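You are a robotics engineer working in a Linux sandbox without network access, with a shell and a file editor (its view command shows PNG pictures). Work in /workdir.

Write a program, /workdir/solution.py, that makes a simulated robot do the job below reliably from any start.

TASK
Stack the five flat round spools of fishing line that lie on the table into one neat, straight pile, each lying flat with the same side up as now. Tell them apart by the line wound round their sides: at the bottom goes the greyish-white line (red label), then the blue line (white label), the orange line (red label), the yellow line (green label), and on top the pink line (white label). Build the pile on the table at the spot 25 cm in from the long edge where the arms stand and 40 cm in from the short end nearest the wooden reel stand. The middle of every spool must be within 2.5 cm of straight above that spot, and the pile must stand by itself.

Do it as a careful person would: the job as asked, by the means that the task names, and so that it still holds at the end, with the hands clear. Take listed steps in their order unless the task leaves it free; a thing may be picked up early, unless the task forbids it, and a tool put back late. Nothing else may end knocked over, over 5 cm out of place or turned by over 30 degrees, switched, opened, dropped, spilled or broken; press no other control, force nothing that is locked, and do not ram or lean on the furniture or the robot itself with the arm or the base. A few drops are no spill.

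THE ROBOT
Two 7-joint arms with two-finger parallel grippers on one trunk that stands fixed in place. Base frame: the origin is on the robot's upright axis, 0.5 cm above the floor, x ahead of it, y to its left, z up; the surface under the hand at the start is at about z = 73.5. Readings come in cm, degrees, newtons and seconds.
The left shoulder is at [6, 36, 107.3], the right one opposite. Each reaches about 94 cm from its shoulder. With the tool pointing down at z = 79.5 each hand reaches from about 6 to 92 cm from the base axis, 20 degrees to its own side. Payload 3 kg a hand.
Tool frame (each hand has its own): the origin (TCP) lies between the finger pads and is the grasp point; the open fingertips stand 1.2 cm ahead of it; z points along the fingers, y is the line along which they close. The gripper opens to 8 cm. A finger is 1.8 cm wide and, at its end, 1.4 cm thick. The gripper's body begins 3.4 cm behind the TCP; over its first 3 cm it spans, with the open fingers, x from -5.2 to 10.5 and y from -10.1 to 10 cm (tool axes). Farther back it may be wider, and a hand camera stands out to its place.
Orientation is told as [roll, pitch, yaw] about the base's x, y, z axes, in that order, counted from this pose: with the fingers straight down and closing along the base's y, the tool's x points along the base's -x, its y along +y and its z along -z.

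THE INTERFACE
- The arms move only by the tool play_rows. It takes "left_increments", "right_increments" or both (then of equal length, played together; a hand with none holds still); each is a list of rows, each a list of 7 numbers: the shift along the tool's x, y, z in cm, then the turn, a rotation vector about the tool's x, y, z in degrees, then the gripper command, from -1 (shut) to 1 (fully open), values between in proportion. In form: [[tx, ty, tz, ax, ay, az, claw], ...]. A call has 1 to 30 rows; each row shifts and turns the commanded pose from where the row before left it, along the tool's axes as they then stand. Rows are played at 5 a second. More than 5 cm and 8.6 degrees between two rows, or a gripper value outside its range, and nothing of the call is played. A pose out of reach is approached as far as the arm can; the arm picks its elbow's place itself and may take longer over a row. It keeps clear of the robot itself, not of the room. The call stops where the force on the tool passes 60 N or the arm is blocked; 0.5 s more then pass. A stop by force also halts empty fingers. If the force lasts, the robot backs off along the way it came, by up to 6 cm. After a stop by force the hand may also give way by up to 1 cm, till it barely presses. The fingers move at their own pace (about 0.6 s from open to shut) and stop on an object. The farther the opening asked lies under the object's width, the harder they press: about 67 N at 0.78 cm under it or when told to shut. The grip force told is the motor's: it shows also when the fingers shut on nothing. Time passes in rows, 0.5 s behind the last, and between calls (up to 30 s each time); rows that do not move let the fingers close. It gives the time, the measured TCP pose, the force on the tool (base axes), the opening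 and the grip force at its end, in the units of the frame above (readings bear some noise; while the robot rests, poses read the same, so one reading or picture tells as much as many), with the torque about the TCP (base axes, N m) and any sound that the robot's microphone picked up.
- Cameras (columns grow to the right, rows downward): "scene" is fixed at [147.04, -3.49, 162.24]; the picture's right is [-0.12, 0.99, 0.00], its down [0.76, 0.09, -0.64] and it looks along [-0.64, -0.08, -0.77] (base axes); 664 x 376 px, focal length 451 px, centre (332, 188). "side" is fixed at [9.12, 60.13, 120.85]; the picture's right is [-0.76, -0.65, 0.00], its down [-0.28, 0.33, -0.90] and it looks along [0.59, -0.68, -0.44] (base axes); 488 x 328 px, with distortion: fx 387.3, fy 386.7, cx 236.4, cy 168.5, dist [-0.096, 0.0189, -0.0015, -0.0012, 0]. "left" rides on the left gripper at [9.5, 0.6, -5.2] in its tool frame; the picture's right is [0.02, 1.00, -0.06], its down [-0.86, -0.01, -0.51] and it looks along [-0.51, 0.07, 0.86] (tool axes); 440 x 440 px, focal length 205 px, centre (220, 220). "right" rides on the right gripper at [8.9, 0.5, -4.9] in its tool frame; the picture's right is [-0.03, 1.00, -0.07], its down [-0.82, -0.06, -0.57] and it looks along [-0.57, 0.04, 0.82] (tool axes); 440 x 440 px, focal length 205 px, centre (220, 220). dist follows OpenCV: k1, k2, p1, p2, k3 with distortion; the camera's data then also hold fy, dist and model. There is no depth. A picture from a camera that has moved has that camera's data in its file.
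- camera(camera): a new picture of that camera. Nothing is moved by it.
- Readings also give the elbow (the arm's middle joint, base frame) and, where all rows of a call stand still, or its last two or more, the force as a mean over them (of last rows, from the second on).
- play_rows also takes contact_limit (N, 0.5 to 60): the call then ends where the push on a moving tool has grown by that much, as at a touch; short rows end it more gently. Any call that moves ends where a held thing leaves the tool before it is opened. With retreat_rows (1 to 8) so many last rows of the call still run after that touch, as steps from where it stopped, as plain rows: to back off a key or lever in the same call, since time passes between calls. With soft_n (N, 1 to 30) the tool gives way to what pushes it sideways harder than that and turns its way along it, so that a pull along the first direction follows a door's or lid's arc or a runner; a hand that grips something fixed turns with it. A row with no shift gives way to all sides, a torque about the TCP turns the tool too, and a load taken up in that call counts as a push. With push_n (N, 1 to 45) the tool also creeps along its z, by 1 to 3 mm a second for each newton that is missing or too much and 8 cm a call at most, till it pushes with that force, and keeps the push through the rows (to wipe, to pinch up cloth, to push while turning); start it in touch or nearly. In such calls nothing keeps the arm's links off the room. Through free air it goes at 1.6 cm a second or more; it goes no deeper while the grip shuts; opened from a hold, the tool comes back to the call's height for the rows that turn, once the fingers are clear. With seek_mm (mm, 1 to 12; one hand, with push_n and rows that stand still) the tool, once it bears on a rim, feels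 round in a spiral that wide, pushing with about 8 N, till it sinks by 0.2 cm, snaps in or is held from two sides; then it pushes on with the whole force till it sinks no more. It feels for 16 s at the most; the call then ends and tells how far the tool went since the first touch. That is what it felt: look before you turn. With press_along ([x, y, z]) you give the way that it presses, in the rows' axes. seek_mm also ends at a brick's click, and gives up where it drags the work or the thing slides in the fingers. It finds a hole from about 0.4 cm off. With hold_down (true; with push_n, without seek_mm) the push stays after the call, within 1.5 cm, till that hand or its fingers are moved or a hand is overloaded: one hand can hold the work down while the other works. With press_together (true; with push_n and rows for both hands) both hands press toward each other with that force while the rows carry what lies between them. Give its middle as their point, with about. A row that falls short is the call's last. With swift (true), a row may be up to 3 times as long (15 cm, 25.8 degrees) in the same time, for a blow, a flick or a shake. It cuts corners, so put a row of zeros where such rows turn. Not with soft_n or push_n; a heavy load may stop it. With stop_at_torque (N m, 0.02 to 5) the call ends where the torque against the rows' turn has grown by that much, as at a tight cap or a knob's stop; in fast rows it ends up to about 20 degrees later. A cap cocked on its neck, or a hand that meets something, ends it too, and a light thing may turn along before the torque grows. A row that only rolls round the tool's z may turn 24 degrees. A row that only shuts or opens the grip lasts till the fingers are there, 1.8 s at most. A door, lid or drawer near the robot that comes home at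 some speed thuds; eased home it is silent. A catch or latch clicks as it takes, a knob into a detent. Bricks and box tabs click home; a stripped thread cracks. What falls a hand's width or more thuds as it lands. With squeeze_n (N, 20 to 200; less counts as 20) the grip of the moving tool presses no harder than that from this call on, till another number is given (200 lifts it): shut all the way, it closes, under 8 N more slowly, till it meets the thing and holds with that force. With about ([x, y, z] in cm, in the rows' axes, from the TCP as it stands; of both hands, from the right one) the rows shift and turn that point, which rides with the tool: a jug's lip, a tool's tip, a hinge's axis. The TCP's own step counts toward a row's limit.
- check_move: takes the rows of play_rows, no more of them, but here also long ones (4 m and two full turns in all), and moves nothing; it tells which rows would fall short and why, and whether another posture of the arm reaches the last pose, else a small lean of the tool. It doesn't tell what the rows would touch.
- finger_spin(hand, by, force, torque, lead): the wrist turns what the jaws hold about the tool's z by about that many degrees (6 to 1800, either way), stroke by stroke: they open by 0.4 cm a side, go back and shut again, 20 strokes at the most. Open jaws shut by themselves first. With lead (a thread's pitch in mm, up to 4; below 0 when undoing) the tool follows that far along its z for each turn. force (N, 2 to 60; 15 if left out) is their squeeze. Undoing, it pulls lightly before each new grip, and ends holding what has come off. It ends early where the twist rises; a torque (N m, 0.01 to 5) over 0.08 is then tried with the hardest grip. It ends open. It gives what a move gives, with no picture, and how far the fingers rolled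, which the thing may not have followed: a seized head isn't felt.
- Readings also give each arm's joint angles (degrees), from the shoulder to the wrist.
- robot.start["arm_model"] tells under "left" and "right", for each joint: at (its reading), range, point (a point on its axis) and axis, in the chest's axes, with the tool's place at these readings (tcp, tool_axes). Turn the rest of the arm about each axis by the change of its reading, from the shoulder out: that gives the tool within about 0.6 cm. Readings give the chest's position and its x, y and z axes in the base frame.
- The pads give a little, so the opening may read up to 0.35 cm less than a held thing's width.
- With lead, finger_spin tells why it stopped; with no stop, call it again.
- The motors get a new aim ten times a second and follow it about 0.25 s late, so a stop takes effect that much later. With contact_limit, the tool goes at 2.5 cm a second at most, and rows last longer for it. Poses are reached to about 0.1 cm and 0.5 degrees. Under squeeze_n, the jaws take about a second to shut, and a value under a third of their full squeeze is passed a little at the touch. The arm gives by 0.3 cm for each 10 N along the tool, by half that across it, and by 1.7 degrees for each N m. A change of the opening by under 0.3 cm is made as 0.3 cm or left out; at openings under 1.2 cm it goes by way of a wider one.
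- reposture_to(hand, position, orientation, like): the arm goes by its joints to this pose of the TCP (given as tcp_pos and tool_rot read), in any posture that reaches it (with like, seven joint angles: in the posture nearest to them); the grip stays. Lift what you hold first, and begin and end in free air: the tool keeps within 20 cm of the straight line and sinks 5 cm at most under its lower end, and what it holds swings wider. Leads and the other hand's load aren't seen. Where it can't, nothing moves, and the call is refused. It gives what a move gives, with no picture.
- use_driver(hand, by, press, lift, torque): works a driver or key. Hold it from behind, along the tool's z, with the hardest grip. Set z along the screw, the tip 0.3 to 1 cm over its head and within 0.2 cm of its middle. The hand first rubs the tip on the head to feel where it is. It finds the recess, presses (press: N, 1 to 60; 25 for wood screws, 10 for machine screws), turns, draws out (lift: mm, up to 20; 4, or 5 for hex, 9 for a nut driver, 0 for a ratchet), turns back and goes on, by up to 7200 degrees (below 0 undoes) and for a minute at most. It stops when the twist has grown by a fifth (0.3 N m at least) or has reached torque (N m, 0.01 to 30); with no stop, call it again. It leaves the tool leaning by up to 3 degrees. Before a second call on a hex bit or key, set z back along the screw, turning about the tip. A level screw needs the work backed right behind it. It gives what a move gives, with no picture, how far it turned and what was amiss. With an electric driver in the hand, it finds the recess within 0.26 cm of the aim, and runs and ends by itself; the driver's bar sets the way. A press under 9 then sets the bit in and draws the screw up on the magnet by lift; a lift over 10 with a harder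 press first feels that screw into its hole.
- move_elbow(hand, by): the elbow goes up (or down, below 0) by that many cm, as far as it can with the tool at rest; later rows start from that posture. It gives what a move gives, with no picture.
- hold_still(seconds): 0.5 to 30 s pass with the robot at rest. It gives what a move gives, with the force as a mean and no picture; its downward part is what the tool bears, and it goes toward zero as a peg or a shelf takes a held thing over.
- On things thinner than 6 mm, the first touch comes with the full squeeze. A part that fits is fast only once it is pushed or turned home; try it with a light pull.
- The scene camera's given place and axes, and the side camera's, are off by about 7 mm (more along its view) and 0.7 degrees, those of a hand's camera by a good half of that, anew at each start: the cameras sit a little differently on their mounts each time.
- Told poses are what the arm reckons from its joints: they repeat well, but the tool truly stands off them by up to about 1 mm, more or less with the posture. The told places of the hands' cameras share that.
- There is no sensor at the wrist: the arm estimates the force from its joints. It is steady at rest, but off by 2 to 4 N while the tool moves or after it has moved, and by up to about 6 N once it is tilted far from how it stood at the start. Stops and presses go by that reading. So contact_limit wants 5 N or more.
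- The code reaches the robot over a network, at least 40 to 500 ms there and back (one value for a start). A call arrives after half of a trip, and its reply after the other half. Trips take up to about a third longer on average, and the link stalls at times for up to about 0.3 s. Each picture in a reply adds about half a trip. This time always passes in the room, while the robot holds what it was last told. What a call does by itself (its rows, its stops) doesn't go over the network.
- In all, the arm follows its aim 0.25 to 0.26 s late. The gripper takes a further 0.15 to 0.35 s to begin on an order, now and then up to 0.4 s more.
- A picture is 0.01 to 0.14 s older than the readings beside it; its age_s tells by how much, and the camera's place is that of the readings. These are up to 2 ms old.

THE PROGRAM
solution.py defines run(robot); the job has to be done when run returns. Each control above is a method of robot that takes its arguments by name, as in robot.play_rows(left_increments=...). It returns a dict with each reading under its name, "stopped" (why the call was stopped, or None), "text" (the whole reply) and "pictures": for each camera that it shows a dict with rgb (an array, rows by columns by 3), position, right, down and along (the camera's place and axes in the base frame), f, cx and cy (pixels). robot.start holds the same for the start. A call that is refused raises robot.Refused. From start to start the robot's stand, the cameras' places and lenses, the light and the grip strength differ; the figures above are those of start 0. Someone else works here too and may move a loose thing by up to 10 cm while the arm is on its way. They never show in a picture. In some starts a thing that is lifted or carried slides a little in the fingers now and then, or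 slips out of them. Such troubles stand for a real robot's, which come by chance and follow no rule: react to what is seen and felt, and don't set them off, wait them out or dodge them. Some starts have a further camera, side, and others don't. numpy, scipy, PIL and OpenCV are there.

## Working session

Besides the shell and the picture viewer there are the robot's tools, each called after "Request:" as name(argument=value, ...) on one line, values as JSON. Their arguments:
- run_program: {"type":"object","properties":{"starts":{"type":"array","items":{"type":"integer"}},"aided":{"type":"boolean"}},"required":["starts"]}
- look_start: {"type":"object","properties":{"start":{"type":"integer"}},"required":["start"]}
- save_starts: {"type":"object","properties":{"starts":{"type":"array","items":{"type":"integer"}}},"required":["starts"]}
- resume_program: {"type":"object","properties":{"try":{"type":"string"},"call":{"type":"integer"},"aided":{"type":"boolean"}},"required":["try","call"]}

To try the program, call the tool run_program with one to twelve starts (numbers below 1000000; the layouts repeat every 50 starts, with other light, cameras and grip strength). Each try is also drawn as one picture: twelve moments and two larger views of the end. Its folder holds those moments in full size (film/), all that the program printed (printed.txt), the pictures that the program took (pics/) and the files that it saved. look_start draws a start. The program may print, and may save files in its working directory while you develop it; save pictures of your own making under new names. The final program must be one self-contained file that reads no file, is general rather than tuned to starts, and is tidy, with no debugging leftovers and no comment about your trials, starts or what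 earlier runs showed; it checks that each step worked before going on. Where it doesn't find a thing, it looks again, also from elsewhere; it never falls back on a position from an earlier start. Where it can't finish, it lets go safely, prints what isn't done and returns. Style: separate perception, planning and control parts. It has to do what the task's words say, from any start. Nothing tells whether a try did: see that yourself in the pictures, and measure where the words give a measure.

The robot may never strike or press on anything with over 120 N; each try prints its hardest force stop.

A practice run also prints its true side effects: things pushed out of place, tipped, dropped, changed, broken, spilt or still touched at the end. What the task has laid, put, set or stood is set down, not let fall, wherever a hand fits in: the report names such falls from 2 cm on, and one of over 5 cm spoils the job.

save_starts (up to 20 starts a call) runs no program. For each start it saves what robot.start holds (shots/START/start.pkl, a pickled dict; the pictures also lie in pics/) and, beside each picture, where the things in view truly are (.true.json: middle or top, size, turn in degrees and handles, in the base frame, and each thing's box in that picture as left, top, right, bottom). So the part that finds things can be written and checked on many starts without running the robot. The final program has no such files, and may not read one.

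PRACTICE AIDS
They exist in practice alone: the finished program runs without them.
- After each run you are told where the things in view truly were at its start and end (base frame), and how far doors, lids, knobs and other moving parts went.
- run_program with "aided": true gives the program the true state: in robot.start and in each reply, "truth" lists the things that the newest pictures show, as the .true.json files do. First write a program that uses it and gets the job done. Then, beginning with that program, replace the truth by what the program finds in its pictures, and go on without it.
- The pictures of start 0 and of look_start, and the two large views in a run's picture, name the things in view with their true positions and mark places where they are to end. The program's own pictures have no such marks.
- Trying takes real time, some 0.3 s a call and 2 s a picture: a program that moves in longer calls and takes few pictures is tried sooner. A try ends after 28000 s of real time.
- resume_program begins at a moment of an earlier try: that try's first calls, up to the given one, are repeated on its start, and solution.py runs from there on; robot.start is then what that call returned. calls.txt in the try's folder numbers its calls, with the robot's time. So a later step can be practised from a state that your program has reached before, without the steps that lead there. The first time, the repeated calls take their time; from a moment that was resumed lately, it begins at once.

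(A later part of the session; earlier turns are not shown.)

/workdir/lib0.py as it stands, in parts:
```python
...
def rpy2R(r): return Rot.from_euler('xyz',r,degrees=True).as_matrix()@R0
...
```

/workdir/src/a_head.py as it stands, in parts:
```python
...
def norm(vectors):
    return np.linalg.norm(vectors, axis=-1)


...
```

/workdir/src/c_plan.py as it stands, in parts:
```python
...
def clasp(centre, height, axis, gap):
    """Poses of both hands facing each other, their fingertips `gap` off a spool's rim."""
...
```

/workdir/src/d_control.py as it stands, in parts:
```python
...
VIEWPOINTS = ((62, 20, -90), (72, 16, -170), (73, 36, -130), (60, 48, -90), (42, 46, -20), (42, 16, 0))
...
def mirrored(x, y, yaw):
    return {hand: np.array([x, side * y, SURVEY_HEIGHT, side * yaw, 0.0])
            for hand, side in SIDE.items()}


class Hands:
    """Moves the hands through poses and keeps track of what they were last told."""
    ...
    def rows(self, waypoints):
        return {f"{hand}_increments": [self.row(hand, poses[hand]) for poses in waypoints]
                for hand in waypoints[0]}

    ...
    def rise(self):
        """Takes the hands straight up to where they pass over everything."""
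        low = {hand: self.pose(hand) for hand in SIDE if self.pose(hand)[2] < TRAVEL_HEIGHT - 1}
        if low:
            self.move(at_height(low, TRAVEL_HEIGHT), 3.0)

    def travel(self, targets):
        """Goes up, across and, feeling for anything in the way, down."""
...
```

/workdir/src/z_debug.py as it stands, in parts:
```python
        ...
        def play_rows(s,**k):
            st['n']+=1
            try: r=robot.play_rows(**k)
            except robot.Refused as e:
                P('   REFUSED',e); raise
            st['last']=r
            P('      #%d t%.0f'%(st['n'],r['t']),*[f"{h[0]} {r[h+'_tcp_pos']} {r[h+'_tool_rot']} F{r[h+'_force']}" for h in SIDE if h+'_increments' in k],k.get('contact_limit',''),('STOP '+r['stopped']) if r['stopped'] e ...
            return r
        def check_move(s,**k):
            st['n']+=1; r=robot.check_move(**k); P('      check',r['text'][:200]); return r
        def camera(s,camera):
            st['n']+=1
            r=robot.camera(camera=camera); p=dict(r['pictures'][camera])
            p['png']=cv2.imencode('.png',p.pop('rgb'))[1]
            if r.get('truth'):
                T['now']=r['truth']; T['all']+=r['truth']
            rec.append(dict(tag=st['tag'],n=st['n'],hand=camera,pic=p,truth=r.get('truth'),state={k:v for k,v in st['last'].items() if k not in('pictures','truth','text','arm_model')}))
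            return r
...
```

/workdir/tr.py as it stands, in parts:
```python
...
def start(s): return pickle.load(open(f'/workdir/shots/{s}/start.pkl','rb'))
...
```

Request:
run_program(starts=[8,9,12,13,16,21,24,27,39,46], aided=true)

```text
start 8: the program ran to its end; ended at 489 s after 190 calls; force stops 0; side effects: none; picture: runs/016_start8/film.png
truly, at the start (base frame, cm): mono line spool middle [57.3, 18.7, 75.2], turned -91.0 degrees; right table end top [79.8, 3.4, 74.0], turned -83.0 degrees; mono line spool middle [56.7, 32.8, 75.2], turned -86.0 degrees; mono line spool middle [68.1, 23.8, 75.2], turned -83.0 degrees; braid line spool middle [58.7, -15.7, 75.2], turned -103.0 degrees; mono line spool middle [72.6, -13.7, 75.2], turned -80.0 degrees; lid middle [67.5, 44.3, 88.9], turned -78.0 degrees; tackle box latch middle [81.8, -16.0, 77.0], turned to -0.0 degrees (shut 0.0, open 80.0); penetrating oil can middle [67.5, 44.3, 81.9], turned -78.0 degrees; small sinker middle [84.0, -7.8, 75.0], turned 13.0 degrees; big sinker middle [80.1, 4.1, 74.9], turned -86.0 degrees; small sinker middle [87.5, -7.4, 75.0], turned 7.0 degrees; big sinker middle [78.6, 7.9, 74.9], turned -80.0 degrees; tackle box lid middle [90.4, -14.8, 78.2], turned to -0.0 degrees (shut 0.0, open 115.0); fishing float middle [86.9, -24.9, 75.9], turned -83.0 degrees; tackle box middle [90.5, -14.9, 75.9], turned -83.0 degrees
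truly, at the end (base frame, cm): mono line spool middle [64.6, 3.4, 75.2], turned -91.0 degrees; right table end top [79.8, 3.4, 74.0], turned -83.0 degrees; mono line spool middle [64.6, 3.3, 77.6], turned -97.0 degrees; mono line spool middle [64.7, 3.4, 80.0], turned -86.0 degrees; braid line spool middle [64.7, 3.4, 82.4], turned -101.0 degrees; mono line spool middle [64.6, 3.4, 84.8], turned -49.0 degrees; lid middle [67.5, 44.3, 88.9], turned -78.0 degrees; penetrating oil can middle [67.5, 44.3, 81.9], turned -78.0 degrees
truly, parts that move: tackle box latch turns from 0 (shut) to 80 (open) degrees: -0 at the start, -0 to -0 on the way, -0 at the end; tackle box lid turns from 0 (shut) to 115 (open) degrees: -0 at the start, -0 to -0 on the way, -0 at the end; line guide slides from -50 (shut) to 36 (open) mm: 0 at the start, 0 to 0 on the way, 0 at the end; counter wheel turns from 0 (shut) to 360 (open) degrees: -0 at the start, -0 to -0 on the way, -0 at the end; spool axle turns from 0 (shut) to 360 (open) degrees: 0 at the start, 0 to 0 on the way, 0 at the end; motor shaft turns from 0 (shut) to 360 (open) degrees: -0 at the start, -0 to -0 on the way, -0 at the end; reset button slides from 0 (shut) to 3 (open) mm: -0 at the start, -0 to -0 on the way, -0 at the end; shoe lock screw turns from 0 (shut) to 180 (open) degrees: 0 at the start, 0 to 0 on the way, 0 at the end
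Looking again: a hand was held up on its way
All five spools are stacked on the spot.

start 9: the program ran to its end; ended at 414 s after 173 calls; force stops 1, the hardest at 60 N; side effects: none; picture: runs/016_start9/film.png
truly, at the start (base frame, cm): mono line spool middle [63.5, 5.7, 74.9], turned -85.0 degrees; right table end top [82.5, -12.3, 73.8], turned -93.0 degrees; mono line spool middle [63.3, 19.3, 74.9], turned -94.0 degrees; mono line spool middle [74.9, 9.3, 74.9], turned -84.0 degrees; braid line spool middle [57.3, -25.8, 74.9], turned -112.0 degrees; mono line spool middle [70.6, -27.6, 74.9], turned -88.0 degrees; lid middle [52.3, -42.1, 94.7], turned 141.0 degrees; water bottle middle [52.3, -42.1, 84.4], turned 141.0 degrees; lid middle [78.6, 32.6, 89.1], turned 169.0 degrees; penetrating oil can middle [78.6, 32.6, 81.9], turned 169.0 degrees; tackle box latch middle [79.7, -32.5, 76.8], turned to -0.0 degrees (shut 0.0, open 80.0); fishing float middle [82.1, -42.7, 75.6], turned -100.0 degrees; take-up spool middle [78.0, 45.2, 82.1], turned -23.0 degrees; small sinker middle [84.1, -25.3, 74.8], turned -3.0 degrees; tackle box lid middle [88.5, -33.9, 78.0], turned to -0.0 degrees (shut 0.0, open 115.0); fishing float middle [87.1, -41.2, 75.6], turned -100.0 degrees
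truly, at the end (base frame, cm): mono line spool middle [67.9, -9.3, 74.9], turned -107.0 degrees; right table end top [82.5, -12.3, 73.8], turned -93.0 degrees; mono line spool middle [67.9, -9.3, 77.3], turned -127.0 degrees; mono line spool middle [67.7, -9.4, 79.7], turned -116.0 degrees; braid line spool middle [67.8, -9.5, 82.1], turned -114.0 degrees; mono line spool middle [67.7, -9.5, 84.5], turned -118.0 degrees; lid middle [52.3, -42.1, 94.7], turned 141.0 degrees; water bottle middle [52.3, -42.1, 84.4], turned 141.0 degrees; lid middle [78.6, 32.6, 89.1], turned 169.0 degrees; tackle box latch middle [79.7, -32.5, 76.8], turned to -0.0 degrees (shut 0.0, open 80.0)
truly, parts that move: tackle box latch turns from 0 (shut) to 80 (open) degrees: -0 at the start, -0 to -0 on the way, -0 at the end; tackle box lid turns from 0 (shut) to 115 (open) degrees: -0 at the start, -0 to -0 on the way, -0 at the end; line guide slides from -50 (shut) to 36 (open) mm: 0 at the start, 0 to 0 on the way, 0 at the end; spool axle turns from 0 (shut) to 360 (open) degrees: 0 at the start, 0 to 0 on the way, 0 at the end; motor shaft turns from 0 (shut) to 360 (open) degrees: -0 at the start, -0 to -0 on the way, -0 at the end; counter wheel turns from 0 (shut) to 360 (open) degrees: -0 at the start, -0 to -0 on the way, -0 at the end; counter shoe slides from 0 (shut) to 40 (open) mm: 0 at the start, 0 to 0 on the way, 0 at the end
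Looking again: the yellow spool slipped out
All five spools are stacked on the spot.

start 12: the program ran to its end; ended at 445 s after 168 calls; force stops 0; side effects: none; picture: runs/016_start12/film.png
truly, at the start (base frame, cm): mono line spool middle [54.4, 20.1, 75.2], turned -67.0 degrees; right table end top [75.5, 5.4, 74.0], turned -83.0 degrees; mono line spool middle [51.2, 33.1, 75.2], turned -95.0 degrees; mono line spool middle [65.8, 26.0, 75.2], turned -78.0 degrees; braid line spool middle [53.1, -13.2, 75.2], turned -79.0 degrees; mono line spool middle [66.7, -11.1, 75.2], turned -83.0 degrees; lid middle [39.1, 47.5, 95.0], turned 19.0 degrees; water bottle middle [39.1, 47.5, 84.7], turned 19.0 degrees; tackle box latch middle [75.4, -12.8, 77.1], turned to -0.0 degrees (shut 0.0, open 80.0); lid middle [69.0, 47.1, 89.3], turned 83.0 degrees; tackle box lid middle [84.2, -13.8, 78.2], turned to -0.0 degrees (shut 0.0, open 115.0); fishing float middle [78.3, -22.9, 75.9], turned -97.0 degrees; small sinker middle [79.5, -5.4, 75.1], turned -1.0 degrees; penetrating oil can middle [69.0, 47.1, 82.1], turned 83.0 degrees; fishing float middle [83.1, -21.2, 75.9], turned -97.0 degrees; tackle box middle [84.2, -14.0, 76.0], turned -97.0 degrees
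truly, at the end (base frame, cm): mono line spool middle [60.4, 5.6, 75.2], turned -81.0 degrees; right table end top [75.5, 5.4, 74.0], turned -83.0 degrees; mono line spool middle [60.4, 5.7, 77.6], turned -97.0 degrees; mono line spool middle [60.3, 5.6, 80.0], turned -68.0 degrees; braid line spool middle [60.1, 5.5, 82.4], turned -80.0 degrees; mono line spool middle [60.3, 5.4, 84.8], turned -53.0 degrees; lid middle [39.1, 47.5, 95.0], turned 19.0 degrees; lid middle [69.0, 47.1, 89.3], turned 83.0 degrees; water bottle middle [39.1, 47.5, 84.7], turned 19.0 degrees; tackle box latch middle [75.4, -12.8, 77.1], turned to -0.0 degrees (shut 0.0, open 80.0)
truly, parts that move: tackle box latch turns from 0 (shut) to 80 (open) degrees: -0 at the start, -0 to -0 on the way, -0 at the end; tackle box lid turns from 0 (shut) to 115 (open) degrees: -0 at the start, -0 to -0 on the way, -0 at the end; counter wheel turns from 0 (shut) to 360 (open) degrees: -0 at the start, -0 to -0 on the way, -0 at the end; line guide slides from -50 (shut) to 36 (open) mm: 0 at the start, 0 to 0 on the way, 0 at the end; motor shaft turns from 0 (shut) to 360 (open) degrees: -0 at the start, -0 to -0 on the way, -0 at the end; counter shoe slides from 0 (shut) to 40 (open) mm: 0 at the start, 0 to 0 on the way, 0 at the end
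All five spools are stacked on the spot.

start 13: the program ran to its end; ended at 388 s after 169 calls; force stops 0; side effects: none; picture: runs/016_start13/film.png
truly, at the start (base frame, cm): mono line spool middle [63.7, 5.8, 75.6], turned -90.0 degrees; right table end top [81.3, -13.9, 74.4], turned -95.0 degrees; mono line spool middle [63.6, 19.5, 75.6], turned -105.0 degrees; mono line spool middle [74.4, 9.4, 75.6], turned -92.0 degrees; braid line spool middle [54.8, -28.4, 75.6], turned -106.0 degrees; mono line spool middle [68.8, -28.2, 75.6], turned -79.0 degrees; lid middle [53.8, 33.6, 95.4], turned -154.0 degrees; water bottle middle [53.8, 33.6, 85.0], turned -154.0 degrees; lid middle [87.7, 30.4, 89.5], turned -116.0 degrees; take-up spool middle [79.6, 43.7, 82.8], turned -26.0 degrees; penetrating oil can middle [87.7, 30.4, 82.4], turned -116.0 degrees; line guide middle [88.7, 46.1, 84.5], slid to 0.0 (shut -5.0, open 3.6); tackle box latch middle [77.8, -35.2, 77.3], turned to -0.0 degrees (shut 0.0, open 80.0); small sinker middle [81.3, -27.8, 75.4], turned 3.0 degrees; shoe lock screw middle [96.4, 37.1, 78.1], turned to 0.0 degrees (shut 0.0, open 180.0); counter wheel middle [99.0, 38.1, 82.2], turned to -0.0 degrees (shut 0.0, open 360.0)
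truly, at the end (base frame, cm): mono line spool middle [66.5, -10.5, 75.6], turned -100.0 degrees; right table end top [81.3, -13.9, 74.4], turned -95.0 degrees; mono line spool middle [66.6, -10.6, 78.0], turned -115.0 degrees; mono line spool middle [66.4, -10.5, 80.4], turned -65.0 degrees; braid line spool middle [66.4, -10.5, 82.8], turned -117.0 degrees; mono line spool middle [66.4, -10.7, 85.2], turned -71.0 degrees; lid middle [53.8, 33.6, 95.4], turned -154.0 degrees; water bottle middle [53.8, 33.6, 85.0], turned -154.0 degrees; tackle box latch middle [77.8, -35.2, 77.3], turned to -0.0 degrees (shut 0.0, open 80.0)
truly, parts that move: line guide slides from -50 (shut) to 36 (open) mm: 0 at the start, 0 to 0 on the way, 0 at the end; tackle box latch turns from 0 (shut) to 80 (open) degrees: -0 at the start, -0 to -0 on the way, -0 at the end; shoe lock screw turns from 0 (shut) to 180 (open) degrees: 0 at the start, 0 to 0 on the way, 0 at the end; counter wheel turns from 0 (shut) to 360 (open) degrees: -0 at the start, -0 to -0 on the way, -0 at the end; spool axle turns from 0 (shut) to 360 (open) degrees: 0 at the start, 0 to 0 on the way, 0 at the end; tackle box lid turns from 0 (shut) to 115 (open) degrees: -0 at the start, -0 to -0 on the way, -0 at the end; motor shaft turns from 0 (shut) to 360 (open) degrees: -0 at the start, -0 to -0 on the way, -0 at the end; counter shoe slides from 0 (shut) to 40 (open) mm: 0 at the start, 0 to 0 on the way, 0 at the end
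All five spools are stacked on the spot.

start 16: the program ran to its end; ended at 350 s after 162 calls; force stops 0; side effects: none; picture: runs/016_start16/film.png
truly, at the start (base frame, cm): mono line spool middle [56.0, 17.0, 75.7], turned -82.0 degrees; right table end top [75.6, 0.1, 74.5], turned -90.0 degrees; mono line spool middle [55.7, 31.9, 75.7], turned -75.0 degrees; mono line spool middle [67.0, 22.4, 75.7], turned -79.0 degrees; braid line spool middle [51.0, -16.4, 75.7], turned -99.0 degrees; mono line spool middle [66.3, -16.0, 75.7], turned -92.0 degrees; lid middle [42.0, 49.1, 89.3], turned -119.0 degrees; penetrating oil can middle [42.0, 49.1, 82.3], turned -119.0 degrees; lid middle [79.7, 25.9, 95.5], turned -80.0 degrees; tackle box latch middle [73.2, -17.2, 77.6], turned to -0.0 degrees (shut 0.0, open 80.0); take-up spool middle [68.2, 57.3, 82.9], turned -20.0 degrees; water bottle middle [79.7, 25.9, 85.1], turned -80.0 degrees; fishing float middle [74.5, -27.8, 76.4], turned -106.0 degrees; small sinker middle [78.7, -10.3, 75.5], turned -10.0 degrees; tackle box lid middle [82.0, -19.6, 78.8], turned to -0.0 degrees (shut 0.0, open 115.0); fishing float middle [79.7, -26.9, 76.4], turned -106.0 degrees
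truly, at the end (base frame, cm): mono line spool middle [60.6, 2.1, 75.7], turned -111.0 degrees; right table end top [75.6, 0.1, 74.5], turned -90.0 degrees; mono line spool middle [60.6, 2.1, 78.1], turned -86.0 degrees; mono line spool middle [60.5, 2.2, 80.5], turned -130.0 degrees; braid line spool middle [60.6, 2.3, 82.9], turned -99.0 degrees; mono line spool middle [60.5, 2.1, 85.3], turned -59.0 degrees; lid middle [79.7, 25.9, 95.5], turned -80.0 degrees; lid middle [42.0, 49.1, 89.3], turned -119.0 degrees; tackle box latch middle [73.2, -17.2, 77.6], turned to -0.0 degrees (shut 0.0, open 80.0); water bottle middle [79.7, 25.9, 85.1], turned -80.0 degrees; penetrating oil can middle [42.0, 49.1, 82.3], turned -119.0 degrees
truly, parts that move: tackle box latch turns from 0 (shut) to 80 (open) degrees: -0 at the start, -0 to -0 on the way, -0 at the end; tackle box lid turns from 0 (shut) to 115 (open) degrees: -0 at the start, -0 to -0 on the way, -0 at the end; line guide slides from -50 (shut) to 36 (open) mm: 0 at the start, 0 to 0 on the way, 0 at the end; spool axle turns from 0 (shut) to 360 (open) degrees: 0 at the start, 0 to 0 on the way, 0 at the end; counter wheel turns from 0 (shut) to 360 (open) degrees: -0 at the start, -0 to -0 on the way, -0 at the end; motor shaft turns from 0 (shut) to 360 (open) degrees: -0 at the start, -0 to -0 on the way, -0 at the end; reset button slides from 0 (shut) to 3 (open) mm: -0 at the start, -0 to -0 on the way, -0 at the end; shoe lock screw turns from 0 (shut) to 180 (open) degrees: 0 at the start, 0 to 0 on the way, 0 at the end
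All five spools are stacked on the spot.

start 21: the program ran to its end; ended at 386 s after 170 calls; force stops 0; side effects: none; picture: runs/016_start21/film.png
truly, at the start (base frame, cm): mono line spool middle [57.6, 9.2, 76.0], turned -98.0 degrees; right table end top [76.6, -11.1, 74.8], turned -93.0 degrees; mono line spool middle [59.9, 20.7, 76.0], turned -104.0 degrees; mono line spool middle [68.5, 11.4, 76.0], turned -94.0 degrees; braid line spool middle [52.6, -25.8, 76.0], turned -89.0 degrees; mono line spool middle [66.3, -26.2, 76.0], turned -75.0 degrees; lid middle [79.7, 23.3, 95.8], turned -98.0 degrees; tackle box latch middle [73.8, -29.7, 77.9], turned to -0.0 degrees (shut 0.0, open 80.0); water bottle middle [79.7, 23.3, 85.5], turned -98.0 degrees; fishing float middle [75.1, -39.9, 76.7], turned -106.0 degrees; take-up spool middle [72.8, 46.5, 83.2], turned -24.0 degrees; small sinker middle [79.0, -23.1, 75.9], turned -11.0 degrees; tackle box lid middle [82.3, -32.0, 79.0], turned to -0.0 degrees (shut 0.0, open 115.0); fishing float middle [80.1, -39.0, 76.7], turned -106.0 degrees; tackle box middle [82.3, -32.1, 76.7], turned -106.0 degrees; small sinker middle [82.4, -24.1, 75.9], turned -16.0 degrees
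truly, at the end (base frame, cm): mono line spool middle [61.6, -8.1, 76.0], turned -111.0 degrees; right table end top [76.6, -11.1, 74.8], turned -93.0 degrees; mono line spool middle [61.6, -8.2, 78.4], turned -94.0 degrees; mono line spool middle [61.7, -8.1, 80.8], turned -123.0 degrees; braid line spool middle [61.7, -8.1, 83.2], turned -98.0 degrees; mono line spool middle [61.6, -8.4, 85.6], turned -61.0 degrees; lid middle [79.7, 23.3, 95.8], turned -98.0 degrees; tackle box latch middle [73.8, -29.7, 77.9], turned to -0.0 degrees (shut 0.0, open 80.0); water bottle middle [79.7, 23.3, 85.5], turned -98.0 degrees
truly, parts that move: tackle box latch turns from 0 (shut) to 80 (open) degrees: -0 at the start, -0 to -0 on the way, -0 at the end; tackle box lid turns from 0 (shut) to 115 (open) degrees: -0 at the start, -0 to -0 on the way, -0 at the end; line guide slides from -50 (shut) to 36 (open) mm: 0 at the start, 0 to 0 on the way, 0 at the end; spool axle turns from 0 (shut) to 360 (open) degrees: 0 at the start, 0 to 0 on the way, 0 at the end; counter wheel turns from 0 (shut) to 360 (open) degrees: -0 at the start, -0 to -0 on the way, -0 at the end; motor shaft turns from 0 (shut) to 360 (open) degrees: -0 at the start, -0 to -0 on the way, -0 at the end; shoe lock screw turns from 0 (shut) to 180 (open) degrees: 0 at the start, 0 to 0 on the way, 0 at the end; counter shoe slides from 0 (shut) to 40 (open) mm: 0 at the start, 0 to 0 on the way, 0 at the end
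Looking again: the greyish-white spool was held up and put back
All five spools are stacked on the spot.

start 24: the program ran to its end; ended at 390 s after 175 calls; force stops 0; side effects: none; picture: runs/016_start24/film.png
truly, at the start (base frame, cm): mono line spool middle [56.7, 10.6, 74.9], turned -82.0 degrees; right table end top [76.9, -7.7, 73.7], turned -89.0 degrees; mono line spool middle [56.7, 24.1, 74.9], turned -100.0 degrees; mono line spool middle [67.4, 13.9, 74.9], turned -80.0 degrees; braid line spool middle [52.5, -23.5, 74.9], turned -70.0 degrees; mono line spool middle [68.3, -24.6, 74.9], turned -71.0 degrees; lid middle [44.5, -37.2, 88.2], turned 37.0 degrees; penetrating oil can middle [44.5, -37.2, 81.4], turned 37.0 degrees; tackle box latch middle [75.3, -27.8, 76.7], turned to -0.0 degrees (shut 0.0, open 80.0); lid middle [86.0, 21.4, 94.7], turned 85.0 degrees; small sinker middle [78.2, -20.2, 74.7], turned 7.0 degrees; take-up spool middle [68.9, 49.5, 82.1], turned -19.0 degrees; water bottle middle [86.0, 21.4, 84.3], turned 85.0 degrees; fishing float middle [79.5, -37.0, 75.6], turned -89.0 degrees; tackle box lid middle [83.8, -27.5, 77.8], turned to -0.0 degrees (shut 0.0, open 115.0); small sinker middle [81.6, -20.1, 74.7], turned 2.0 degrees
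truly, at the end (base frame, cm): mono line spool middle [61.9, -6.1, 74.9], turned -90.0 degrees; right table end top [76.9, -7.7, 73.7], turned -89.0 degrees; mono line spool middle [61.9, -6.1, 77.3], turned -109.0 degrees; mono line spool middle [61.9, -6.0, 79.7], turned -100.0 degrees; braid line spool middle [61.8, -5.8, 82.1], turned -70.0 degrees; mono line spool middle [61.8, -5.9, 84.5], turned -90.0 degrees; lid middle [44.5, -37.2, 88.2], turned 37.0 degrees; penetrating oil can middle [44.5, -37.2, 81.4], turned 37.0 degrees; lid middle [86.0, 21.4, 94.7], turned 85.0 degrees; tackle box latch middle [75.3, -27.8, 76.7], turned to -0.0 degrees (shut 0.0, open 80.0)
truly, parts that move: tackle box latch turns from 0 (shut) to 80 (open) degrees: -0 at the start, -0 to -0 on the way, -0 at the end; tackle box lid turns from 0 (shut) to 115 (open) degrees: -0 at the start, -0 to -0 on the way, -0 at the end; line guide slides from -50 (shut) to 36 (open) mm: 0 at the start, 0 to 0 on the way, 0 at the end; spool axle turns from 0 (shut) to 360 (open) degrees: 0 at the start, 0 to 0 on the way, 0 at the end; counter wheel turns from 0 (shut) to 360 (open) degrees: -0 at the start, -0 to -0 on the way, -0 at the end; motor shaft turns from 0 (shut) to 360 (open) degrees: -0 at the start, -0 to -0 on the way, -0 at the end; shoe lock screw turns from 0 (shut) to 180 (open) degrees: 0 at the start, 0 to 0 on the way, 0 at the end; counter shoe slides from 0 (shut) to 40 (open) mm: 0 at the start, 0 to 0 on the way, 0 at the end
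All five spools are stacked on the spot.

start 27: the program ran to its end; ended at 417 s after 187 calls; force stops 0; side effects: none; picture: runs/016_start27/film.png
truly, at the start (base frame, cm): mono line spool middle [64.9, 2.8, 75.7], turned -99.0 degrees; right table end top [81.8, -17.7, 74.5], turned -97.0 degrees; mono line spool middle [65.5, 16.1, 75.7], turned -101.0 degrees; mono line spool middle [76.8, 5.8, 75.7], turned -102.0 degrees; braid line spool middle [56.9, -29.6, 75.7], turned -115.0 degrees; mono line spool middle [70.0, -33.3, 75.7], turned -77.0 degrees; lid middle [58.6, 40.2, 95.5], turned -140.0 degrees; lid middle [64.1, -47.7, 88.9], turned 90.0 degrees; water bottle middle [58.6, 40.2, 85.2], turned -140.0 degrees; penetrating oil can middle [64.1, -47.7, 82.1], turned 90.0 degrees; take-up spool middle [81.5, 40.0, 82.9], turned -27.0 degrees; motor shaft middle [83.7, 44.1, 82.9], turned to -0.0 degrees (shut 0.0, open 360.0); tackle box latch middle [77.8, -37.0, 77.7], turned to -0.0 degrees (shut 0.0, open 80.0); line guide middle [90.7, 42.2, 84.7], slid to 0.0 (shut -5.0, open 3.6); small sinker middle [81.8, -29.3, 75.6], turned 0.0 degrees; fishing float middle [80.9, -47.2, 76.5], turned -96.0 degrees
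truly, at the end (base frame, cm): mono line spool middle [67.2, -14.0, 75.7], turned -109.0 degrees; right table end top [81.8, -17.7, 74.5], turned -97.0 degrees; mono line spool middle [67.3, -13.8, 78.1], turned -111.0 degrees; mono line spool middle [67.2, -13.8, 80.5], turned -122.0 degrees; braid line spool middle [67.1, -13.8, 82.9], turned -105.0 degrees; mono line spool middle [67.2, -13.9, 85.3], turned -76.0 degrees; lid middle [64.1, -47.7, 88.9], turned 90.0 degrees; penetrating oil can middle [64.1, -47.7, 82.1], turned 90.0 degrees; lid middle [58.6, 40.2, 95.5], turned -140.0 degrees; tackle box latch middle [77.8, -37.0, 77.7], turned to -0.0 degrees (shut 0.0, open 80.0)
truly, parts that move: motor shaft turns from 0 (shut) to 360 (open) degrees: -0 at the start, -0 to -0 on the way, -0 at the end; tackle box latch turns from 0 (shut) to 80 (open) degrees: -0 at the start, -0 to -0 on the way, -0 at the end; line guide slides from -50 (shut) to 36 (open) mm: 0 at the start, 0 to 0 on the way, 0 at the end; reset button slides from 0 (shut) to 3 (open) mm: -0 at the start, -0 to -0 on the way, -0 at the end; spool axle turns from 0 (shut) to 360 (open) degrees: 0 at the start, 0 to 0 on the way, 0 at the end; tackle box lid turns from 0 (shut) to 115 (open) degrees: -0 at the start, -0 to -0 on the way, -0 at the end; shoe lock screw turns from 0 (shut) to 180 (open) degrees: 0 at the start, 0 to 0 on the way, 0 at the end; counter shoe slides from 0 (shut) to 40 (open) mm: 0 at the start, 0 to 0 on the way, 0 at the end
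All five spools are stacked on the spot.

start 39: the program ran to its end; ended at 518 s after 210 calls; force stops 0; side effects: none; picture: runs/016_start39/film.png
truly, at the start (base frame, cm): mono line spool middle [64.4, 2.9, 75.1], turned -99.0 degrees; right table end top [82.4, -18.1, 73.9], turned -97.0 degrees; mono line spool middle [66.7, 14.9, 75.1], turned -111.0 degrees; mono line spool middle [78.3, 4.1, 75.1], turned -108.0 degrees; braid line spool middle [55.5, -31.5, 75.1], turned -90.0 degrees; mono line spool middle [69.4, -33.5, 75.1], turned -90.0 degrees; take-up spool middle [82.0, 39.6, 82.3], turned -27.0 degrees; lid middle [95.7, 20.0, 89.5], turned -53.0 degrees; tackle box latch middle [79.7, -37.4, 76.9], turned to -0.0 degrees (shut 0.0, open 80.0); penetrating oil can middle [95.7, 20.0, 82.2], turned -53.0 degrees
truly, at the end (base frame, cm): mono line spool middle [67.9, -14.3, 75.1], turned -119.0 degrees; right table end top [82.4, -18.1, 73.9], turned -97.0 degrees; mono line spool middle [67.9, -14.2, 77.5], turned -83.0 degrees; mono line spool middle [67.7, -14.1, 79.9], turned -111.0 degrees; braid line spool middle [67.7, -14.3, 82.3], turned -166.0 degrees; mono line spool middle [67.7, -14.3, 84.7], turned -141.0 degrees; tackle box latch middle [79.7, -37.4, 76.9], turned to -0.0 degrees (shut 0.0, open 80.0)
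truly, parts that move: tackle box latch turns from 0 (shut) to 80 (open) degrees: -0 at the start, -0 to -0 on the way, -0 at the end; line guide slides from -50 (shut) to 36 (open) mm: 0 at the start, 0 to 0 on the way, 0 at the end; tackle box lid turns from 0 (shut) to 115 (open) degrees: -0 at the start, -0 to -0 on the way, -0 at the end; motor shaft turns from 0 (shut) to 360 (open) degrees: -0 at the start, -0 to -0 on the way, -0 at the end; spool axle turns from 0 (shut) to 360 (open) degrees: 0 at the start, 0 to 0 on the way, 0 at the end; counter wheel turns from 0 (shut) to 360 (open) degrees: -0 at the start, -0 to -0 on the way, -0 at the end; counter shoe slides from 0 (shut) to 40 (open) mm: 0 at the start, 0 to 0 on the way, 0 at the end; shoe lock screw turns from 0 (shut) to 180 (open) degrees: 0 at the start, 0 to 0 on the way, 0 at the end
Looking again: a hand was held up on its way
Looking again: the pink spool slipped out
All five spools are stacked on the spot.

start 46: the program ran to its end; ended at 379 s after 175 calls; force stops 0; side effects: none; picture: runs/016_start46/film.png
truly, at the start (base frame, cm): mono line spool middle [63.8, 17.0, 75.7], turned -90.0 degrees; right table end top [83.6, -2.0, 74.5], turned -90.0 degrees; mono line spool middle [64.3, 28.1, 75.7], turned -83.0 degrees; mono line spool middle [76.7, 19.7, 75.7], turned -87.0 degrees; braid line spool middle [59.9, -19.5, 75.7], turned -100.0 degrees; mono line spool middle [72.6, -17.7, 75.7], turned -88.0 degrees; lid middle [48.4, 40.5, 90.4], turned -93.0 degrees; penetrating oil can middle [48.4, 40.5, 82.9], turned -93.0 degrees; tackle box latch middle [83.4, -23.0, 77.5], turned to -0.0 degrees (shut 0.0, open 80.0); fishing float middle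 [87.6, -32.5, 76.4], turned -89.0 degrees; small sinker middle [86.5, -15.2, 75.5], turned 7.0 degrees; lid middle [94.4, 30.4, 95.5], turned 24.0 degrees; tackle box lid middle [92.2, -22.8, 78.7], turned to -0.0 degrees (shut 0.0, open 115.0); take-up spool middle [75.9, 55.2, 82.9], turned -20.0 degrees; small sinker middle [90.0, -15.1, 75.5], turned 1.0 degrees; fishing float middle [92.1, -30.2, 76.4], turned -89.0 degrees
truly, at the end (base frame, cm): mono line spool middle [68.6, -0.1, 75.7], turned -62.0 degrees; right table end top [83.6, -2.0, 74.5], turned -90.0 degrees; mono line spool middle [68.6, -0.1, 78.1], turned -67.0 degrees; mono line spool middle [68.6, 0.1, 80.5], turned -71.0 degrees; braid line spool middle [68.6, 0.1, 82.9], turned -109.0 degrees; mono line spool middle [68.6, -0.1, 85.3], turned -61.0 degrees; lid middle [48.4, 40.5, 90.4], turned -93.0 degrees; penetrating oil can middle [48.4, 40.5, 82.9], turned -93.0 degrees; lid middle [94.4, 30.4, 95.5], turned 24.0 degrees
truly, parts that move: tackle box latch turns from 0 (shut) to 80 (open) degrees: -0 at the start, -0 to -0 on the way, -0 at the end; tackle box lid turns from 0 (shut) to 115 (open) degrees: -0 at the start, -0 to -0 on the way, -0 at the end; line guide slides from -50 (shut) to 36 (open) mm: 0 at the start, 0 to 0 on the way, 0 at the end; spool axle turns from 0 (shut) to 360 (open) degrees: 0 at the start, 0 to 0 on the way, 0 at the end; motor shaft turns from 0 (shut) to 360 (open) degrees: -0 at the start, -0 to -0 on the way, -0 at the end; shoe lock screw turns from 0 (shut) to 180 (open) degrees: 0 at the start, 0 to 0 on the way, 0 at the end; counter wheel turns from 0 (shut) to 360 (open) degrees: -0 at the start, -0 to -0 on the way, -0 at the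 end; counter shoe slides from 0 (shut) to 40 (open) mm: 0 at the start, 0 to 0 on the way, 0 at the end
All five spools are stacked on the spot.
```

```bash
cd /workdir
for s in 8 9 21 39; do echo == $s; grep -B5 SETBACK runs/016_start$s/log.txt | grep -v update | cut -c7-330; done
```

```text
== 8
check every row is in reach
#40 t94 l [53.19, 23.47, 80.19] [0.2, -18.2, -50.1] F[-1.8, -0.1, 1.3] r [61.54, 13.76, 80.14] [-0.1, -17.8, 129.9] F[0.8, -1.1, -0.2] 12.0 
#41 t97 l [53.16, 23.5, 76.21] [0.2, -18.2, -50.1] F[-1.9, 0.1, 3.4] r [61.63, 13.7, 76.14] [-0.1, -17.8, 129.9] F[1.0, -0.9, 0.2] 12.0 
#42 t99 l [53.88, 22.52, 76.14] [0.2, -18.2, -50.1] F[-0.9, 0.5, 0.7] r [60.85, 14.72, 76.15] [-0.1, -17.8, 129.9] F[0.0, -0.4, -0.2]  STOP stopped in row 6 (left hand): the arm was blocked (hand on something outside); the commanded pose is now the measured one
#43 t102 l [52.95, 23.72, 76.13] [0.2, -18.2, -50.1] F[0.9, -1.7, 1.3] r [61.85, 13.51, 76.14] [-0.1, -17.8, 129.9] F[-0.4, 1.1, -1.1]  
ACK in carry a hand was held up on its way
== 9
#135 t320 l [51.24, -3.93, 75.76] [-0.1, -17.7, -89.9] F[-1.3, 12.1, 2.4] r [51.11, -14.05, 75.92] [-0.4, -17.9, 89.8] F[2.0, -12.1, 0.3]  
#136 t323 l [51.14, -3.89, 84.47] [-0.1, -17.7, -90.0] F[-1.4, 10.6, -1.4] r [51.05, -13.98, 84.79] [-0.3, -17.9, 89.8] F[1.2, -11.1, 1.0]  
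#137 t326 l [68.58, -4.54, 84.6] [0.0, -17.6, -100.1] F[-2.2, 6.6, 0.8] r [66.74, -14.48, 84.83] [-0.1, -17.6, 79.9] F[-0.7, -7.2, 1.3]  
#138 t328 l [68.74, -4.47, 82.96] [0.1, -17.8, -100.2] F[-1.4, 1.3, 1.2] r [66.84, -14.52, 83.11] [-0.1, -17.6, 80.0] F[0.8, -2.1, 1.7]  STOP stopped in row 5 (left hand): the force on the tool passed its limit at 60 N (the readings are from after the stop); the commanded pose is now the measured one
#139 t330 l [68.98, -2.73, 82.92] [0.2, -17.9, -100.1] F[-1.5, -0.9, 1.3] r [66.47, -16.21, 83.14] [-0.1, -17.7, 80.1] F[0.2, -0.7, 1.1]  
ACK in carry the yellow spool slipped out
== 21
#55 t122 l [44.21, 20.8, 76.99] [0.0, -17.7, -69.7] F[-3.7, 5.8, 1.7] r [47.8, 11.13, 77.01] [0.4, -17.7, 109.7] F[2.2, -7.7, -0.8]  
#56 t122 l [44.21, 20.78, 76.96] [0.0, -17.6, -69.5] F[-4.2, 9.7, 0.6] r [47.82, 11.14, 76.98] [0.4, -17.5, 109.7] F[2.7, -10.5, 0.6]  
#57 t123 l [44.22, 20.73, 77.0] [0.0, -17.6, -69.6] F[-4.2, 9.1, 0.5] r [47.81, 11.14, 77.83] [0.4, -17.5, 109.7] F[2.4, -9.2, -0.2]  
#58 t124 l [44.13, 20.86, 76.99] [0.0, -17.5, -69.7] F[-6.2, 12.8, 0.1] r [47.72, 11.28, 77.01] [0.0, -18.1, 109.9] F[5.2, -15.1, -0.5]  
#59 t126 l [43.8, 21.95, 77.01] [-0.1, -18.1, -70.0] F[0.2, -1.7, -0.2] r [48.06, 10.23, 77.08] [-0.2, -18.5, 110.4] F[-0.3, -0.5, -1.4]  
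ACK in carry the greyish-white spool was held up and put back
== 39
se_look -> (np.float64(0.0), array([66.7, 14.9]), 'pic', 24) cpu 0.0
check every row is in reach
#71 t180 l [65.44, 21.18, 80.15] [0.3, -18.1, -79.9] F[-0.7, -1.2, -0.6] r [67.94, 8.55, 80.06] [-0.5, -17.7, 100.3] F[1.0, -1.1, 0.5] 12.0 
#72 t183 l [65.44, 21.17, 77.1] [0.2, -18.1, -79.9] F[-0.4, -0.1, -0.2] r [68.11, 8.5, 77.81] [-0.6, -17.7, 100.2] F[0.2, -1.3, 0.5] 12.0 STOP stopped in row 2 (right hand): the force on the tool changed by as much as was asked; the commanded pose now lies on the row's line, as far along as the tool got
ACK in carry a hand was held up on its way

#164 t419 l [51.75, -32.04, 75.94] [-0.1, -17.7, -90.0] F[-1.1, 8.9, 1.0] r [51.8, -42.33, 76.05] [0.0, -17.6, 89.7] F[1.4, -13.0, -1.3]  
#165 t422 l [51.73, -32.04, 86.73] [-0.2, -17.5, -90.0] F[-1.0, 10.5, -0.2] r [51.73, -42.29, 86.96] [0.0, -17.6, 89.6] F[2.5, -12.2, -1.8]  
#166 t428 l [68.58, -9.23, 86.95] [-0.2, -17.4, -99.6] F[1.0, 7.8, -1.0] r [66.9, -19.37, 87.01] [0.1, -17.5, 79.9] F[-2.4, -11.6, -0.7]  
#167 t430 l [68.5, -9.51, 85.08] [-0.3, -18.0, -99.9] F[3.5, 2.4, 0.8] r [66.79, -18.95, 85.08] [-0.1, -18.0, 80.0] F[-2.0, -5.6, 0.6]  
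#168 t432 l [68.74, -7.89, 85.01] [-0.3, -18.1, -100.0] F[-1.2, -1.2, 0.0] r [66.57, -20.75, 85.08] [-0.2, -18.1, 79.9] F[0.6, -2.1, -0.6]  
ACK in carry the pink spool slipped out
```

```bash
cd /workdir && grep -h settle runs/016_*/log.txt | cut -c20-75; grep -h -B1 'touch ->' runs/016_start39/log.txt | cut -c1-250 | head -5; grep -B8 '#57 ' runs/016_start21/log.txt | grep check; cat > solution.py <<'E'
def run(robot):
    print('\n'.join(l for l in robot.start['text'].split('\n') if not l.startswith(('chest','truth')) and 'opening' not in l and 'grip' not in l)[:1500])
E
```

```text
> (np.float64(74.08), np.float64(2.4000000000000057)) cp
> (np.float64(74.41), np.float64(2.3599999999999994)) cp
> (np.float64(74.52), np.float64(2.4000000000000057)) cp
> (np.float64(74.89), np.float64(2.3699999999999903)) cp
> (np.float64(73.8), np.float64(2.230000000000004)) cpu 
> (np.float64(74.56), np.float64(2.3999999999999915)) cp
> (np.float64(74.02), np.float64(2.2900000000000063)) cp
> (np.float64(74.53999999999999), np.float64(2.340000000
> (np.float64(74.00999999999999), np.float64(2.410000000
> (np.float64(73.78999999999999), np.float64(2.350000000
      #25 t48 l [64.44, 2.93, 77.51] [0.0, 0.0, 0.0] F[-0.9, -0.7, 0.2] 6.0 STOP stopped in row 20 (left hand): the force on the tool changed by as much as was asked; the commanded pose now lies on the row's line, as far along as the tool got
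   touch -> 76.31 cpu 0.0
--
      #30 t73 r [61.85, -14.42, 75.22] [-0.1, 0.0, -0.2] F[0.1, -2.4, -0.3] 6.0 STOP stopped in row 14 (right hand): the force on the tool changed by as much as was asked; the commanded pose now lies on the row's line, as far along as the tool got
   touch -> 74.02 cpu 0.0
      check every row is in reach
```

Request:
resume_program(try="016_start21", call=57)

```text
start 21: the program ran to its end; ended at 123 s after 0 calls; force stops 0; side effects: line is still touched; line stands propped on something; picture: runs/017_start21/film.png
truly, at the start (base frame, cm): mono line spool middle [57.6, 9.2, 76.0], turned -98.0 degrees; right table end top [76.6, -11.1, 74.8], turned -93.0 degrees; mono line spool middle [59.9, 20.7, 76.0], turned -104.0 degrees; mono line spool middle [68.5, 11.4, 76.0], turned -94.0 degrees; braid line spool middle [52.6, -25.8, 76.0], turned -89.0 degrees; mono line spool middle [66.3, -26.2, 76.0], turned -75.0 degrees; lid middle [79.7, 23.3, 95.8], turned -98.0 degrees; tackle box latch middle [73.8, -29.7, 77.9], turned to -0.0 degrees (shut 0.0, open 80.0); water bottle middle [79.7, 23.3, 85.5], turned -98.0 degrees; fishing float middle [75.1, -39.9, 76.7], turned -106.0 degrees; take-up spool middle [72.8, 46.5, 83.2], turned -24.0 degrees; small sinker middle [79.0, -23.1, 75.9], turned -11.0 degrees; tackle box lid middle [82.3, -32.0, 79.0], turned to -0.0 degrees (shut 0.0, open 115.0); fishing float middle [80.1, -39.0, 76.7], turned -106.0 degrees; tackle box middle [82.3, -32.1, 76.7], turned -106.0 degrees; small sinker middle [82.4, -24.1, 75.9], turned -16.0 degrees
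truly, at the end (base frame, cm): mono line spool middle [46.0, 15.9, 76.5], turned -100.0 degrees; right table end top [76.6, -11.1, 74.8], turned -93.0 degrees; mono line spool middle [59.9, 20.7, 76.0], turned -104.0 degrees; mono line spool middle [68.5, 11.4, 76.0], turned -94.0 degrees; braid line spool middle [52.6, -25.8, 76.0], turned -89.0 degrees; mono line spool middle [66.3, -26.2, 76.0], turned -75.0 degrees; big sinker middle [76.2, -6.4, 75.7], turned -89.0 degrees; water bottle middle [79.7, 23.3, 85.5], turned -98.0 degrees; big sinker middle [77.0, -10.4, 75.7], turned -95.0 degrees; lid middle [79.7, 23.3, 95.8], turned -98.0 degrees; take-up spool middle [72.8, 46.5, 83.2], turned -24.0 degrees
truly, parts that move: tackle box latch turns from 0 (shut) to 80 (open) degrees: -0 at the start, -0 to -0 on the way, -0 at the end; tackle box lid turns from 0 (shut) to 115 (open) degrees: -0 at the start, -0 to -0 on the way, -0 at the end; line guide slides from -50 (shut) to 36 (open) mm: 0 at the start, 0 to 0 on the way, 0 at the end; spool axle turns from 0 (shut) to 360 (open) degrees: 0 at the start, 0 to 0 on the way, 0 at the end; reset button slides from 0 (shut) to 3 (open) mm: -0 at the start, -0 to -0 on the way, -0 at the end; counter wheel turns from 0 (shut) to 360 (open) degrees: -0 at the start, -0 to -0 on the way, -0 at the end
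t: 123.2
left_tcp_pos: [44.22, 20.7, 77.01]
left_tool_rot: [0.0, -17.6, -69.6]
left_force: [-4.2, 9.1, 0.5]
left_ft_torque: [0.18, -0.05, 0.12]
left_joint angles: [14.2, 21.4, 13.5, 145.9, 87.5, 7.1, -130.0]
left_elbow: [23.89, 29.51, 133.79]
left hand out of reach, approached as far as the arm can: row 1 (row 1: the arm would meet the other arm; short by 0.9 cm and 0.0 degrees)
right_tcp_pos: [47.81, 11.14, 77.83]
right_tool_rot: [0.4, -17.5, 109.7]
right_force: [2.4, -9.2, -0.2]
right_ft_torque: [0.08, 0.0, 0.05]
right_joint angles: [23.7, 41.6, 22.9, 112.9, 4.1, 22.0, -73.0]
right_elbow: [29.11, -22.32, 125.91]
left joints allow a turn about the tool's z of: [0.0, -250.0]
right joints allow a turn about the tool's z of: [0.0, -170.0]
```

```bash
cd /workdir && python3 - <<'E'
import pickle,glob,numpy as np
from lib0 import rpy2R
out=[]
for f in glob.glob('runs/016_*/rec.pkl'):
    for r in pickle.load(open(f,'rb'))['rec']:
        if r['tag'].startswith('carry'):
            h=r['hand']; st=r['state']; head=np.array(st[h+'_tcp_pos'])-20.7*rpy2R(st[h+'_tool_rot'])[:,2]
            out.append((round(float(np.hypot(head[0]-6,head[1]-(36 if h=='left' else -36))),1),h[0],*st[h+'_joint angles'][3:6]))
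out.sort(); print(out[:14]); print(out[-4:])
E
cat > solution.py <<'E'
import numpy as np
def run(robot):
    l=np.radians(18)
    for i in range(13):
        row=[[-0.2*np.cos(l),0,0.2*np.sin(l),0,0,0,0]]
        r=robot.play_rows(left_increments=row,right_increments=row)
        print(round(float(np.linalg.norm(np.subtract(r['left_tcp_pos'],r['right_tcp_pos']))),2),r['left_force'],r['right_force'],r['left_opening'],r['stopped'])
    robot.camera(camera='left');robot.camera(camera='right')
E
```

```text
[(36.5, 'l', 159.1, 47.9, 18.5), (37.1, 'l', 158.1, 47.1, 19.3), (37.7, 'l', 157.3, 47.0, 31.1), (37.9, 'l', 159.4, -5.7, 4.4), (38.4, 'r', 156.4, 42.9, 22.3), (38.7, 'r', 156.6, 37.7, 28.5), (39.5, 'r', 154.5, 42.3, 25.5), (39.6, 'l', 154.2, 42.7, 23.8), (39.7, 'l', 155.5, 29.7, 27.8), (39.8, 'r', 154.5, 37.4, 31.6), (40.3, 'l', 153.4, 40.1, 27.5), (40.7, 'l', 148.2, -75.2, 52.4), (40.7, 'l', 152.3, 43.8, 24.9), (41.1, 'r', 151.2, 45.0, 21.5)]
[(76.6, 'l', 66.0, 11.0, 56.5), (76.7, 'l', 63.0, -40.4, 56.5), (76.8, 'l', 64.6, 13.3, 56.7), (76.8, 'r', 64.6, -4.8, 55.4)]
```

Request:
resume_program(try="016_start8", call=41)

```text
start 8: the program ran to its end; ended at 113 s after 15 calls; force stops 0; side effects: line is still touched; picture: runs/018_start8/film.png
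truly, at the start (base frame, cm): mono line spool middle [57.3, 18.7, 75.2], turned -91.0 degrees; right table end top [79.8, 3.4, 74.0], turned -83.0 degrees; mono line spool middle [56.7, 32.8, 75.2], turned -86.0 degrees; mono line spool middle [68.1, 23.8, 75.2], turned -83.0 degrees; braid line spool middle [58.7, -15.7, 75.2], turned -103.0 degrees; mono line spool middle [72.6, -13.7, 75.2], turned -80.0 degrees; lid middle [67.5, 44.3, 88.9], turned -78.0 degrees; tackle box latch middle [81.8, -16.0, 77.0], turned to -0.0 degrees (shut 0.0, open 80.0); penetrating oil can middle [67.5, 44.3, 81.9], turned -78.0 degrees; small sinker middle [84.0, -7.8, 75.0], turned 13.0 degrees; big sinker middle [80.1, 4.1, 74.9], turned -86.0 degrees; small sinker middle [87.5, -7.4, 75.0], turned 7.0 degrees; big sinker middle [78.6, 7.9, 74.9], turned -80.0 degrees; tackle box lid middle [90.4, -14.8, 78.2], turned to -0.0 degrees (shut 0.0, open 115.0); fishing float middle [86.9, -24.9, 75.9], turned -83.0 degrees; tackle box middle [90.5, -14.9, 75.9], turned -83.0 degrees
truly, at the end (base frame, cm): mono line spool middle [57.5, 18.6, 75.2], turned -92.0 degrees; right table end top [79.8, 3.4, 74.0], turned -83.0 degrees; mono line spool middle [56.7, 32.8, 75.2], turned -86.0 degrees; mono line spool middle [68.1, 23.8, 75.2], turned -83.0 degrees; braid line spool middle [58.7, -15.7, 75.2], turned -103.0 degrees; mono line spool middle [72.6, -13.7, 75.2], turned -80.0 degrees; big sinker middle [78.6, 7.9, 74.9], turned -80.0 degrees; big sinker middle [80.1, 4.1, 74.9], turned -86.0 degrees; penetrating oil can middle [67.5, 44.3, 81.9], turned -78.0 degrees; lid middle [67.5, 44.3, 88.9], turned -78.0 degrees; small sinker middle [84.0, -7.8, 75.0], turned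 13.0 degrees; small sinker middle [87.5, -7.4, 75.0], turned 7.0 degrees; fishing float middle [93.0, 1.8, 75.5], turned -116.0 degrees; empty spool middle [96.8, 19.7, 78.8], turned -91.0 degrees; small sinker middle [91.1, -7.0, 75.0], turned 13.0 degrees; tackle box latch middle [81.8, -16.0, 77.0], turned to -0.0 degrees (shut 0.0, open 80.0)
truly, parts that move: tackle box latch turns from 0 (shut) to 80 (open) degrees: -0 at the start, -0 to -0 on the way, -0 at the end; tackle box lid turns from 0 (shut) to 115 (open) degrees: -0 at the start, -0 to -0 on the way, -0 at the end; line guide slides from -50 (shut) to 36 (open) mm: 0 at the start, 0 to 0 on the way, 0 at the end; counter wheel turns from 0 (shut) to 360 (open) degrees: -0 at the start, -0 to -0 on the way, -0 at the end; spool axle turns from 0 (shut) to 360 (open) degrees: 0 at the start, 0 to 0 on the way, 0 at the end
12.49 [-2.5, 0.0, 2.9] [0.8, -1.2, 0.8] 4.02 None
12.46 [-2.4, 0.0, 3.0] [0.7, -0.7, 0.2] 4.02 stopped in row 1 (left hand): the arm was blocked (arm near the other arm); the commanded pose is now the measured one
12.1 [-1.3, -0.9, 2.4] [0.2, -0.2, 0.1] 4.02 None
11.65 [-1.5, -1.5, 1.0] [0.1, 0.1, -0.6] 4.02 None
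11.68 [-1.5, -1.3, 1.1] [0.0, 0.2, -0.6] 4.02 stopped in row 1 (left hand): the arm was blocked (arm near the other arm); the commanded pose is now the measured one
11.21 [-2.7, 0.1, 2.3] [0.1, 1.1, -0.7] 4.02 None
10.86 [-2.0, -1.7, 1.9] [1.0, 0.4, -0.9] 4.02 None
10.9 [-1.9, -1.6, 2.0] [0.9, 0.4, -1.0] 4.02 stopped in row 1 (left hand): the arm was blocked (arm near the other arm); the commanded pose is now the measured one
10.48 [0.5, 0.4, 1.9] [1.5, 1.3, -1.5] 4.02 None
10.28 [-1.7, 1.2, 2.0] [2.1, -0.5, -2.1] 4.02 None
10.26 [-1.4, 0.3, 1.7] [1.4, 0.1, -2.0] 4.02 stopped in row 1 (left hand): the arm was blocked (hand on something outside); the commanded pose is now the measured one
10.17 [-4.0, 2.8, 1.5] [4.0, -2.2, -2.0] 4.02 None
10.19 [-2.5, 0.3, -0.3] [1.6, 0.8, -0.9] 4.02 stopped in row 1 (left hand): the arm was blocked (hand on something outside); the commanded pose is now the measured one
```

```bash
cd /workdir
cat src/a_head.py src/b_shim.py src/c_plan.py src/d_control.py > solution.py; cat >> solution.py <<'E'
def run(robot):
    import re
    log=open('log.txt','w')
    def P(*a): print(*a,file=log); log.flush()
    H=Hands(robot); H.rise()
    for p in VIEWPOINTS: H.travel(mirrored(*p))
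    H.travel(mirrored(53,18,0))
    told=dict(H.told)
    for y in (-36,-28,-20,-10,0,10,20,28,36):
        s=''
        for x in (46,52,60,68):
            for a in range(-40,41,10):
                c=np.array([x,y],float); H.told=dict(told)
                way=[clasp(c,30,a,1.2),clasp(c,2,a,1.2),clasp(c,2,a,-1)]+[clasp(c,11,a,-g) for g in range(1,8)]
                t=robot.check_move(**H.rows(way))['text']
                m=[(int(r),w) for r,w in re.findall(r'\(row (\d+): ([^;]*)',t)]
                if not m: s+='7'
                else:
                    r,w=min(m); s+=str(max(r-4,0)) if 'other arm' in w else ('r' if r<5 else 's')
            s+='  '
        P('%3d'%y,s)
E
```

```text
(no output)
```

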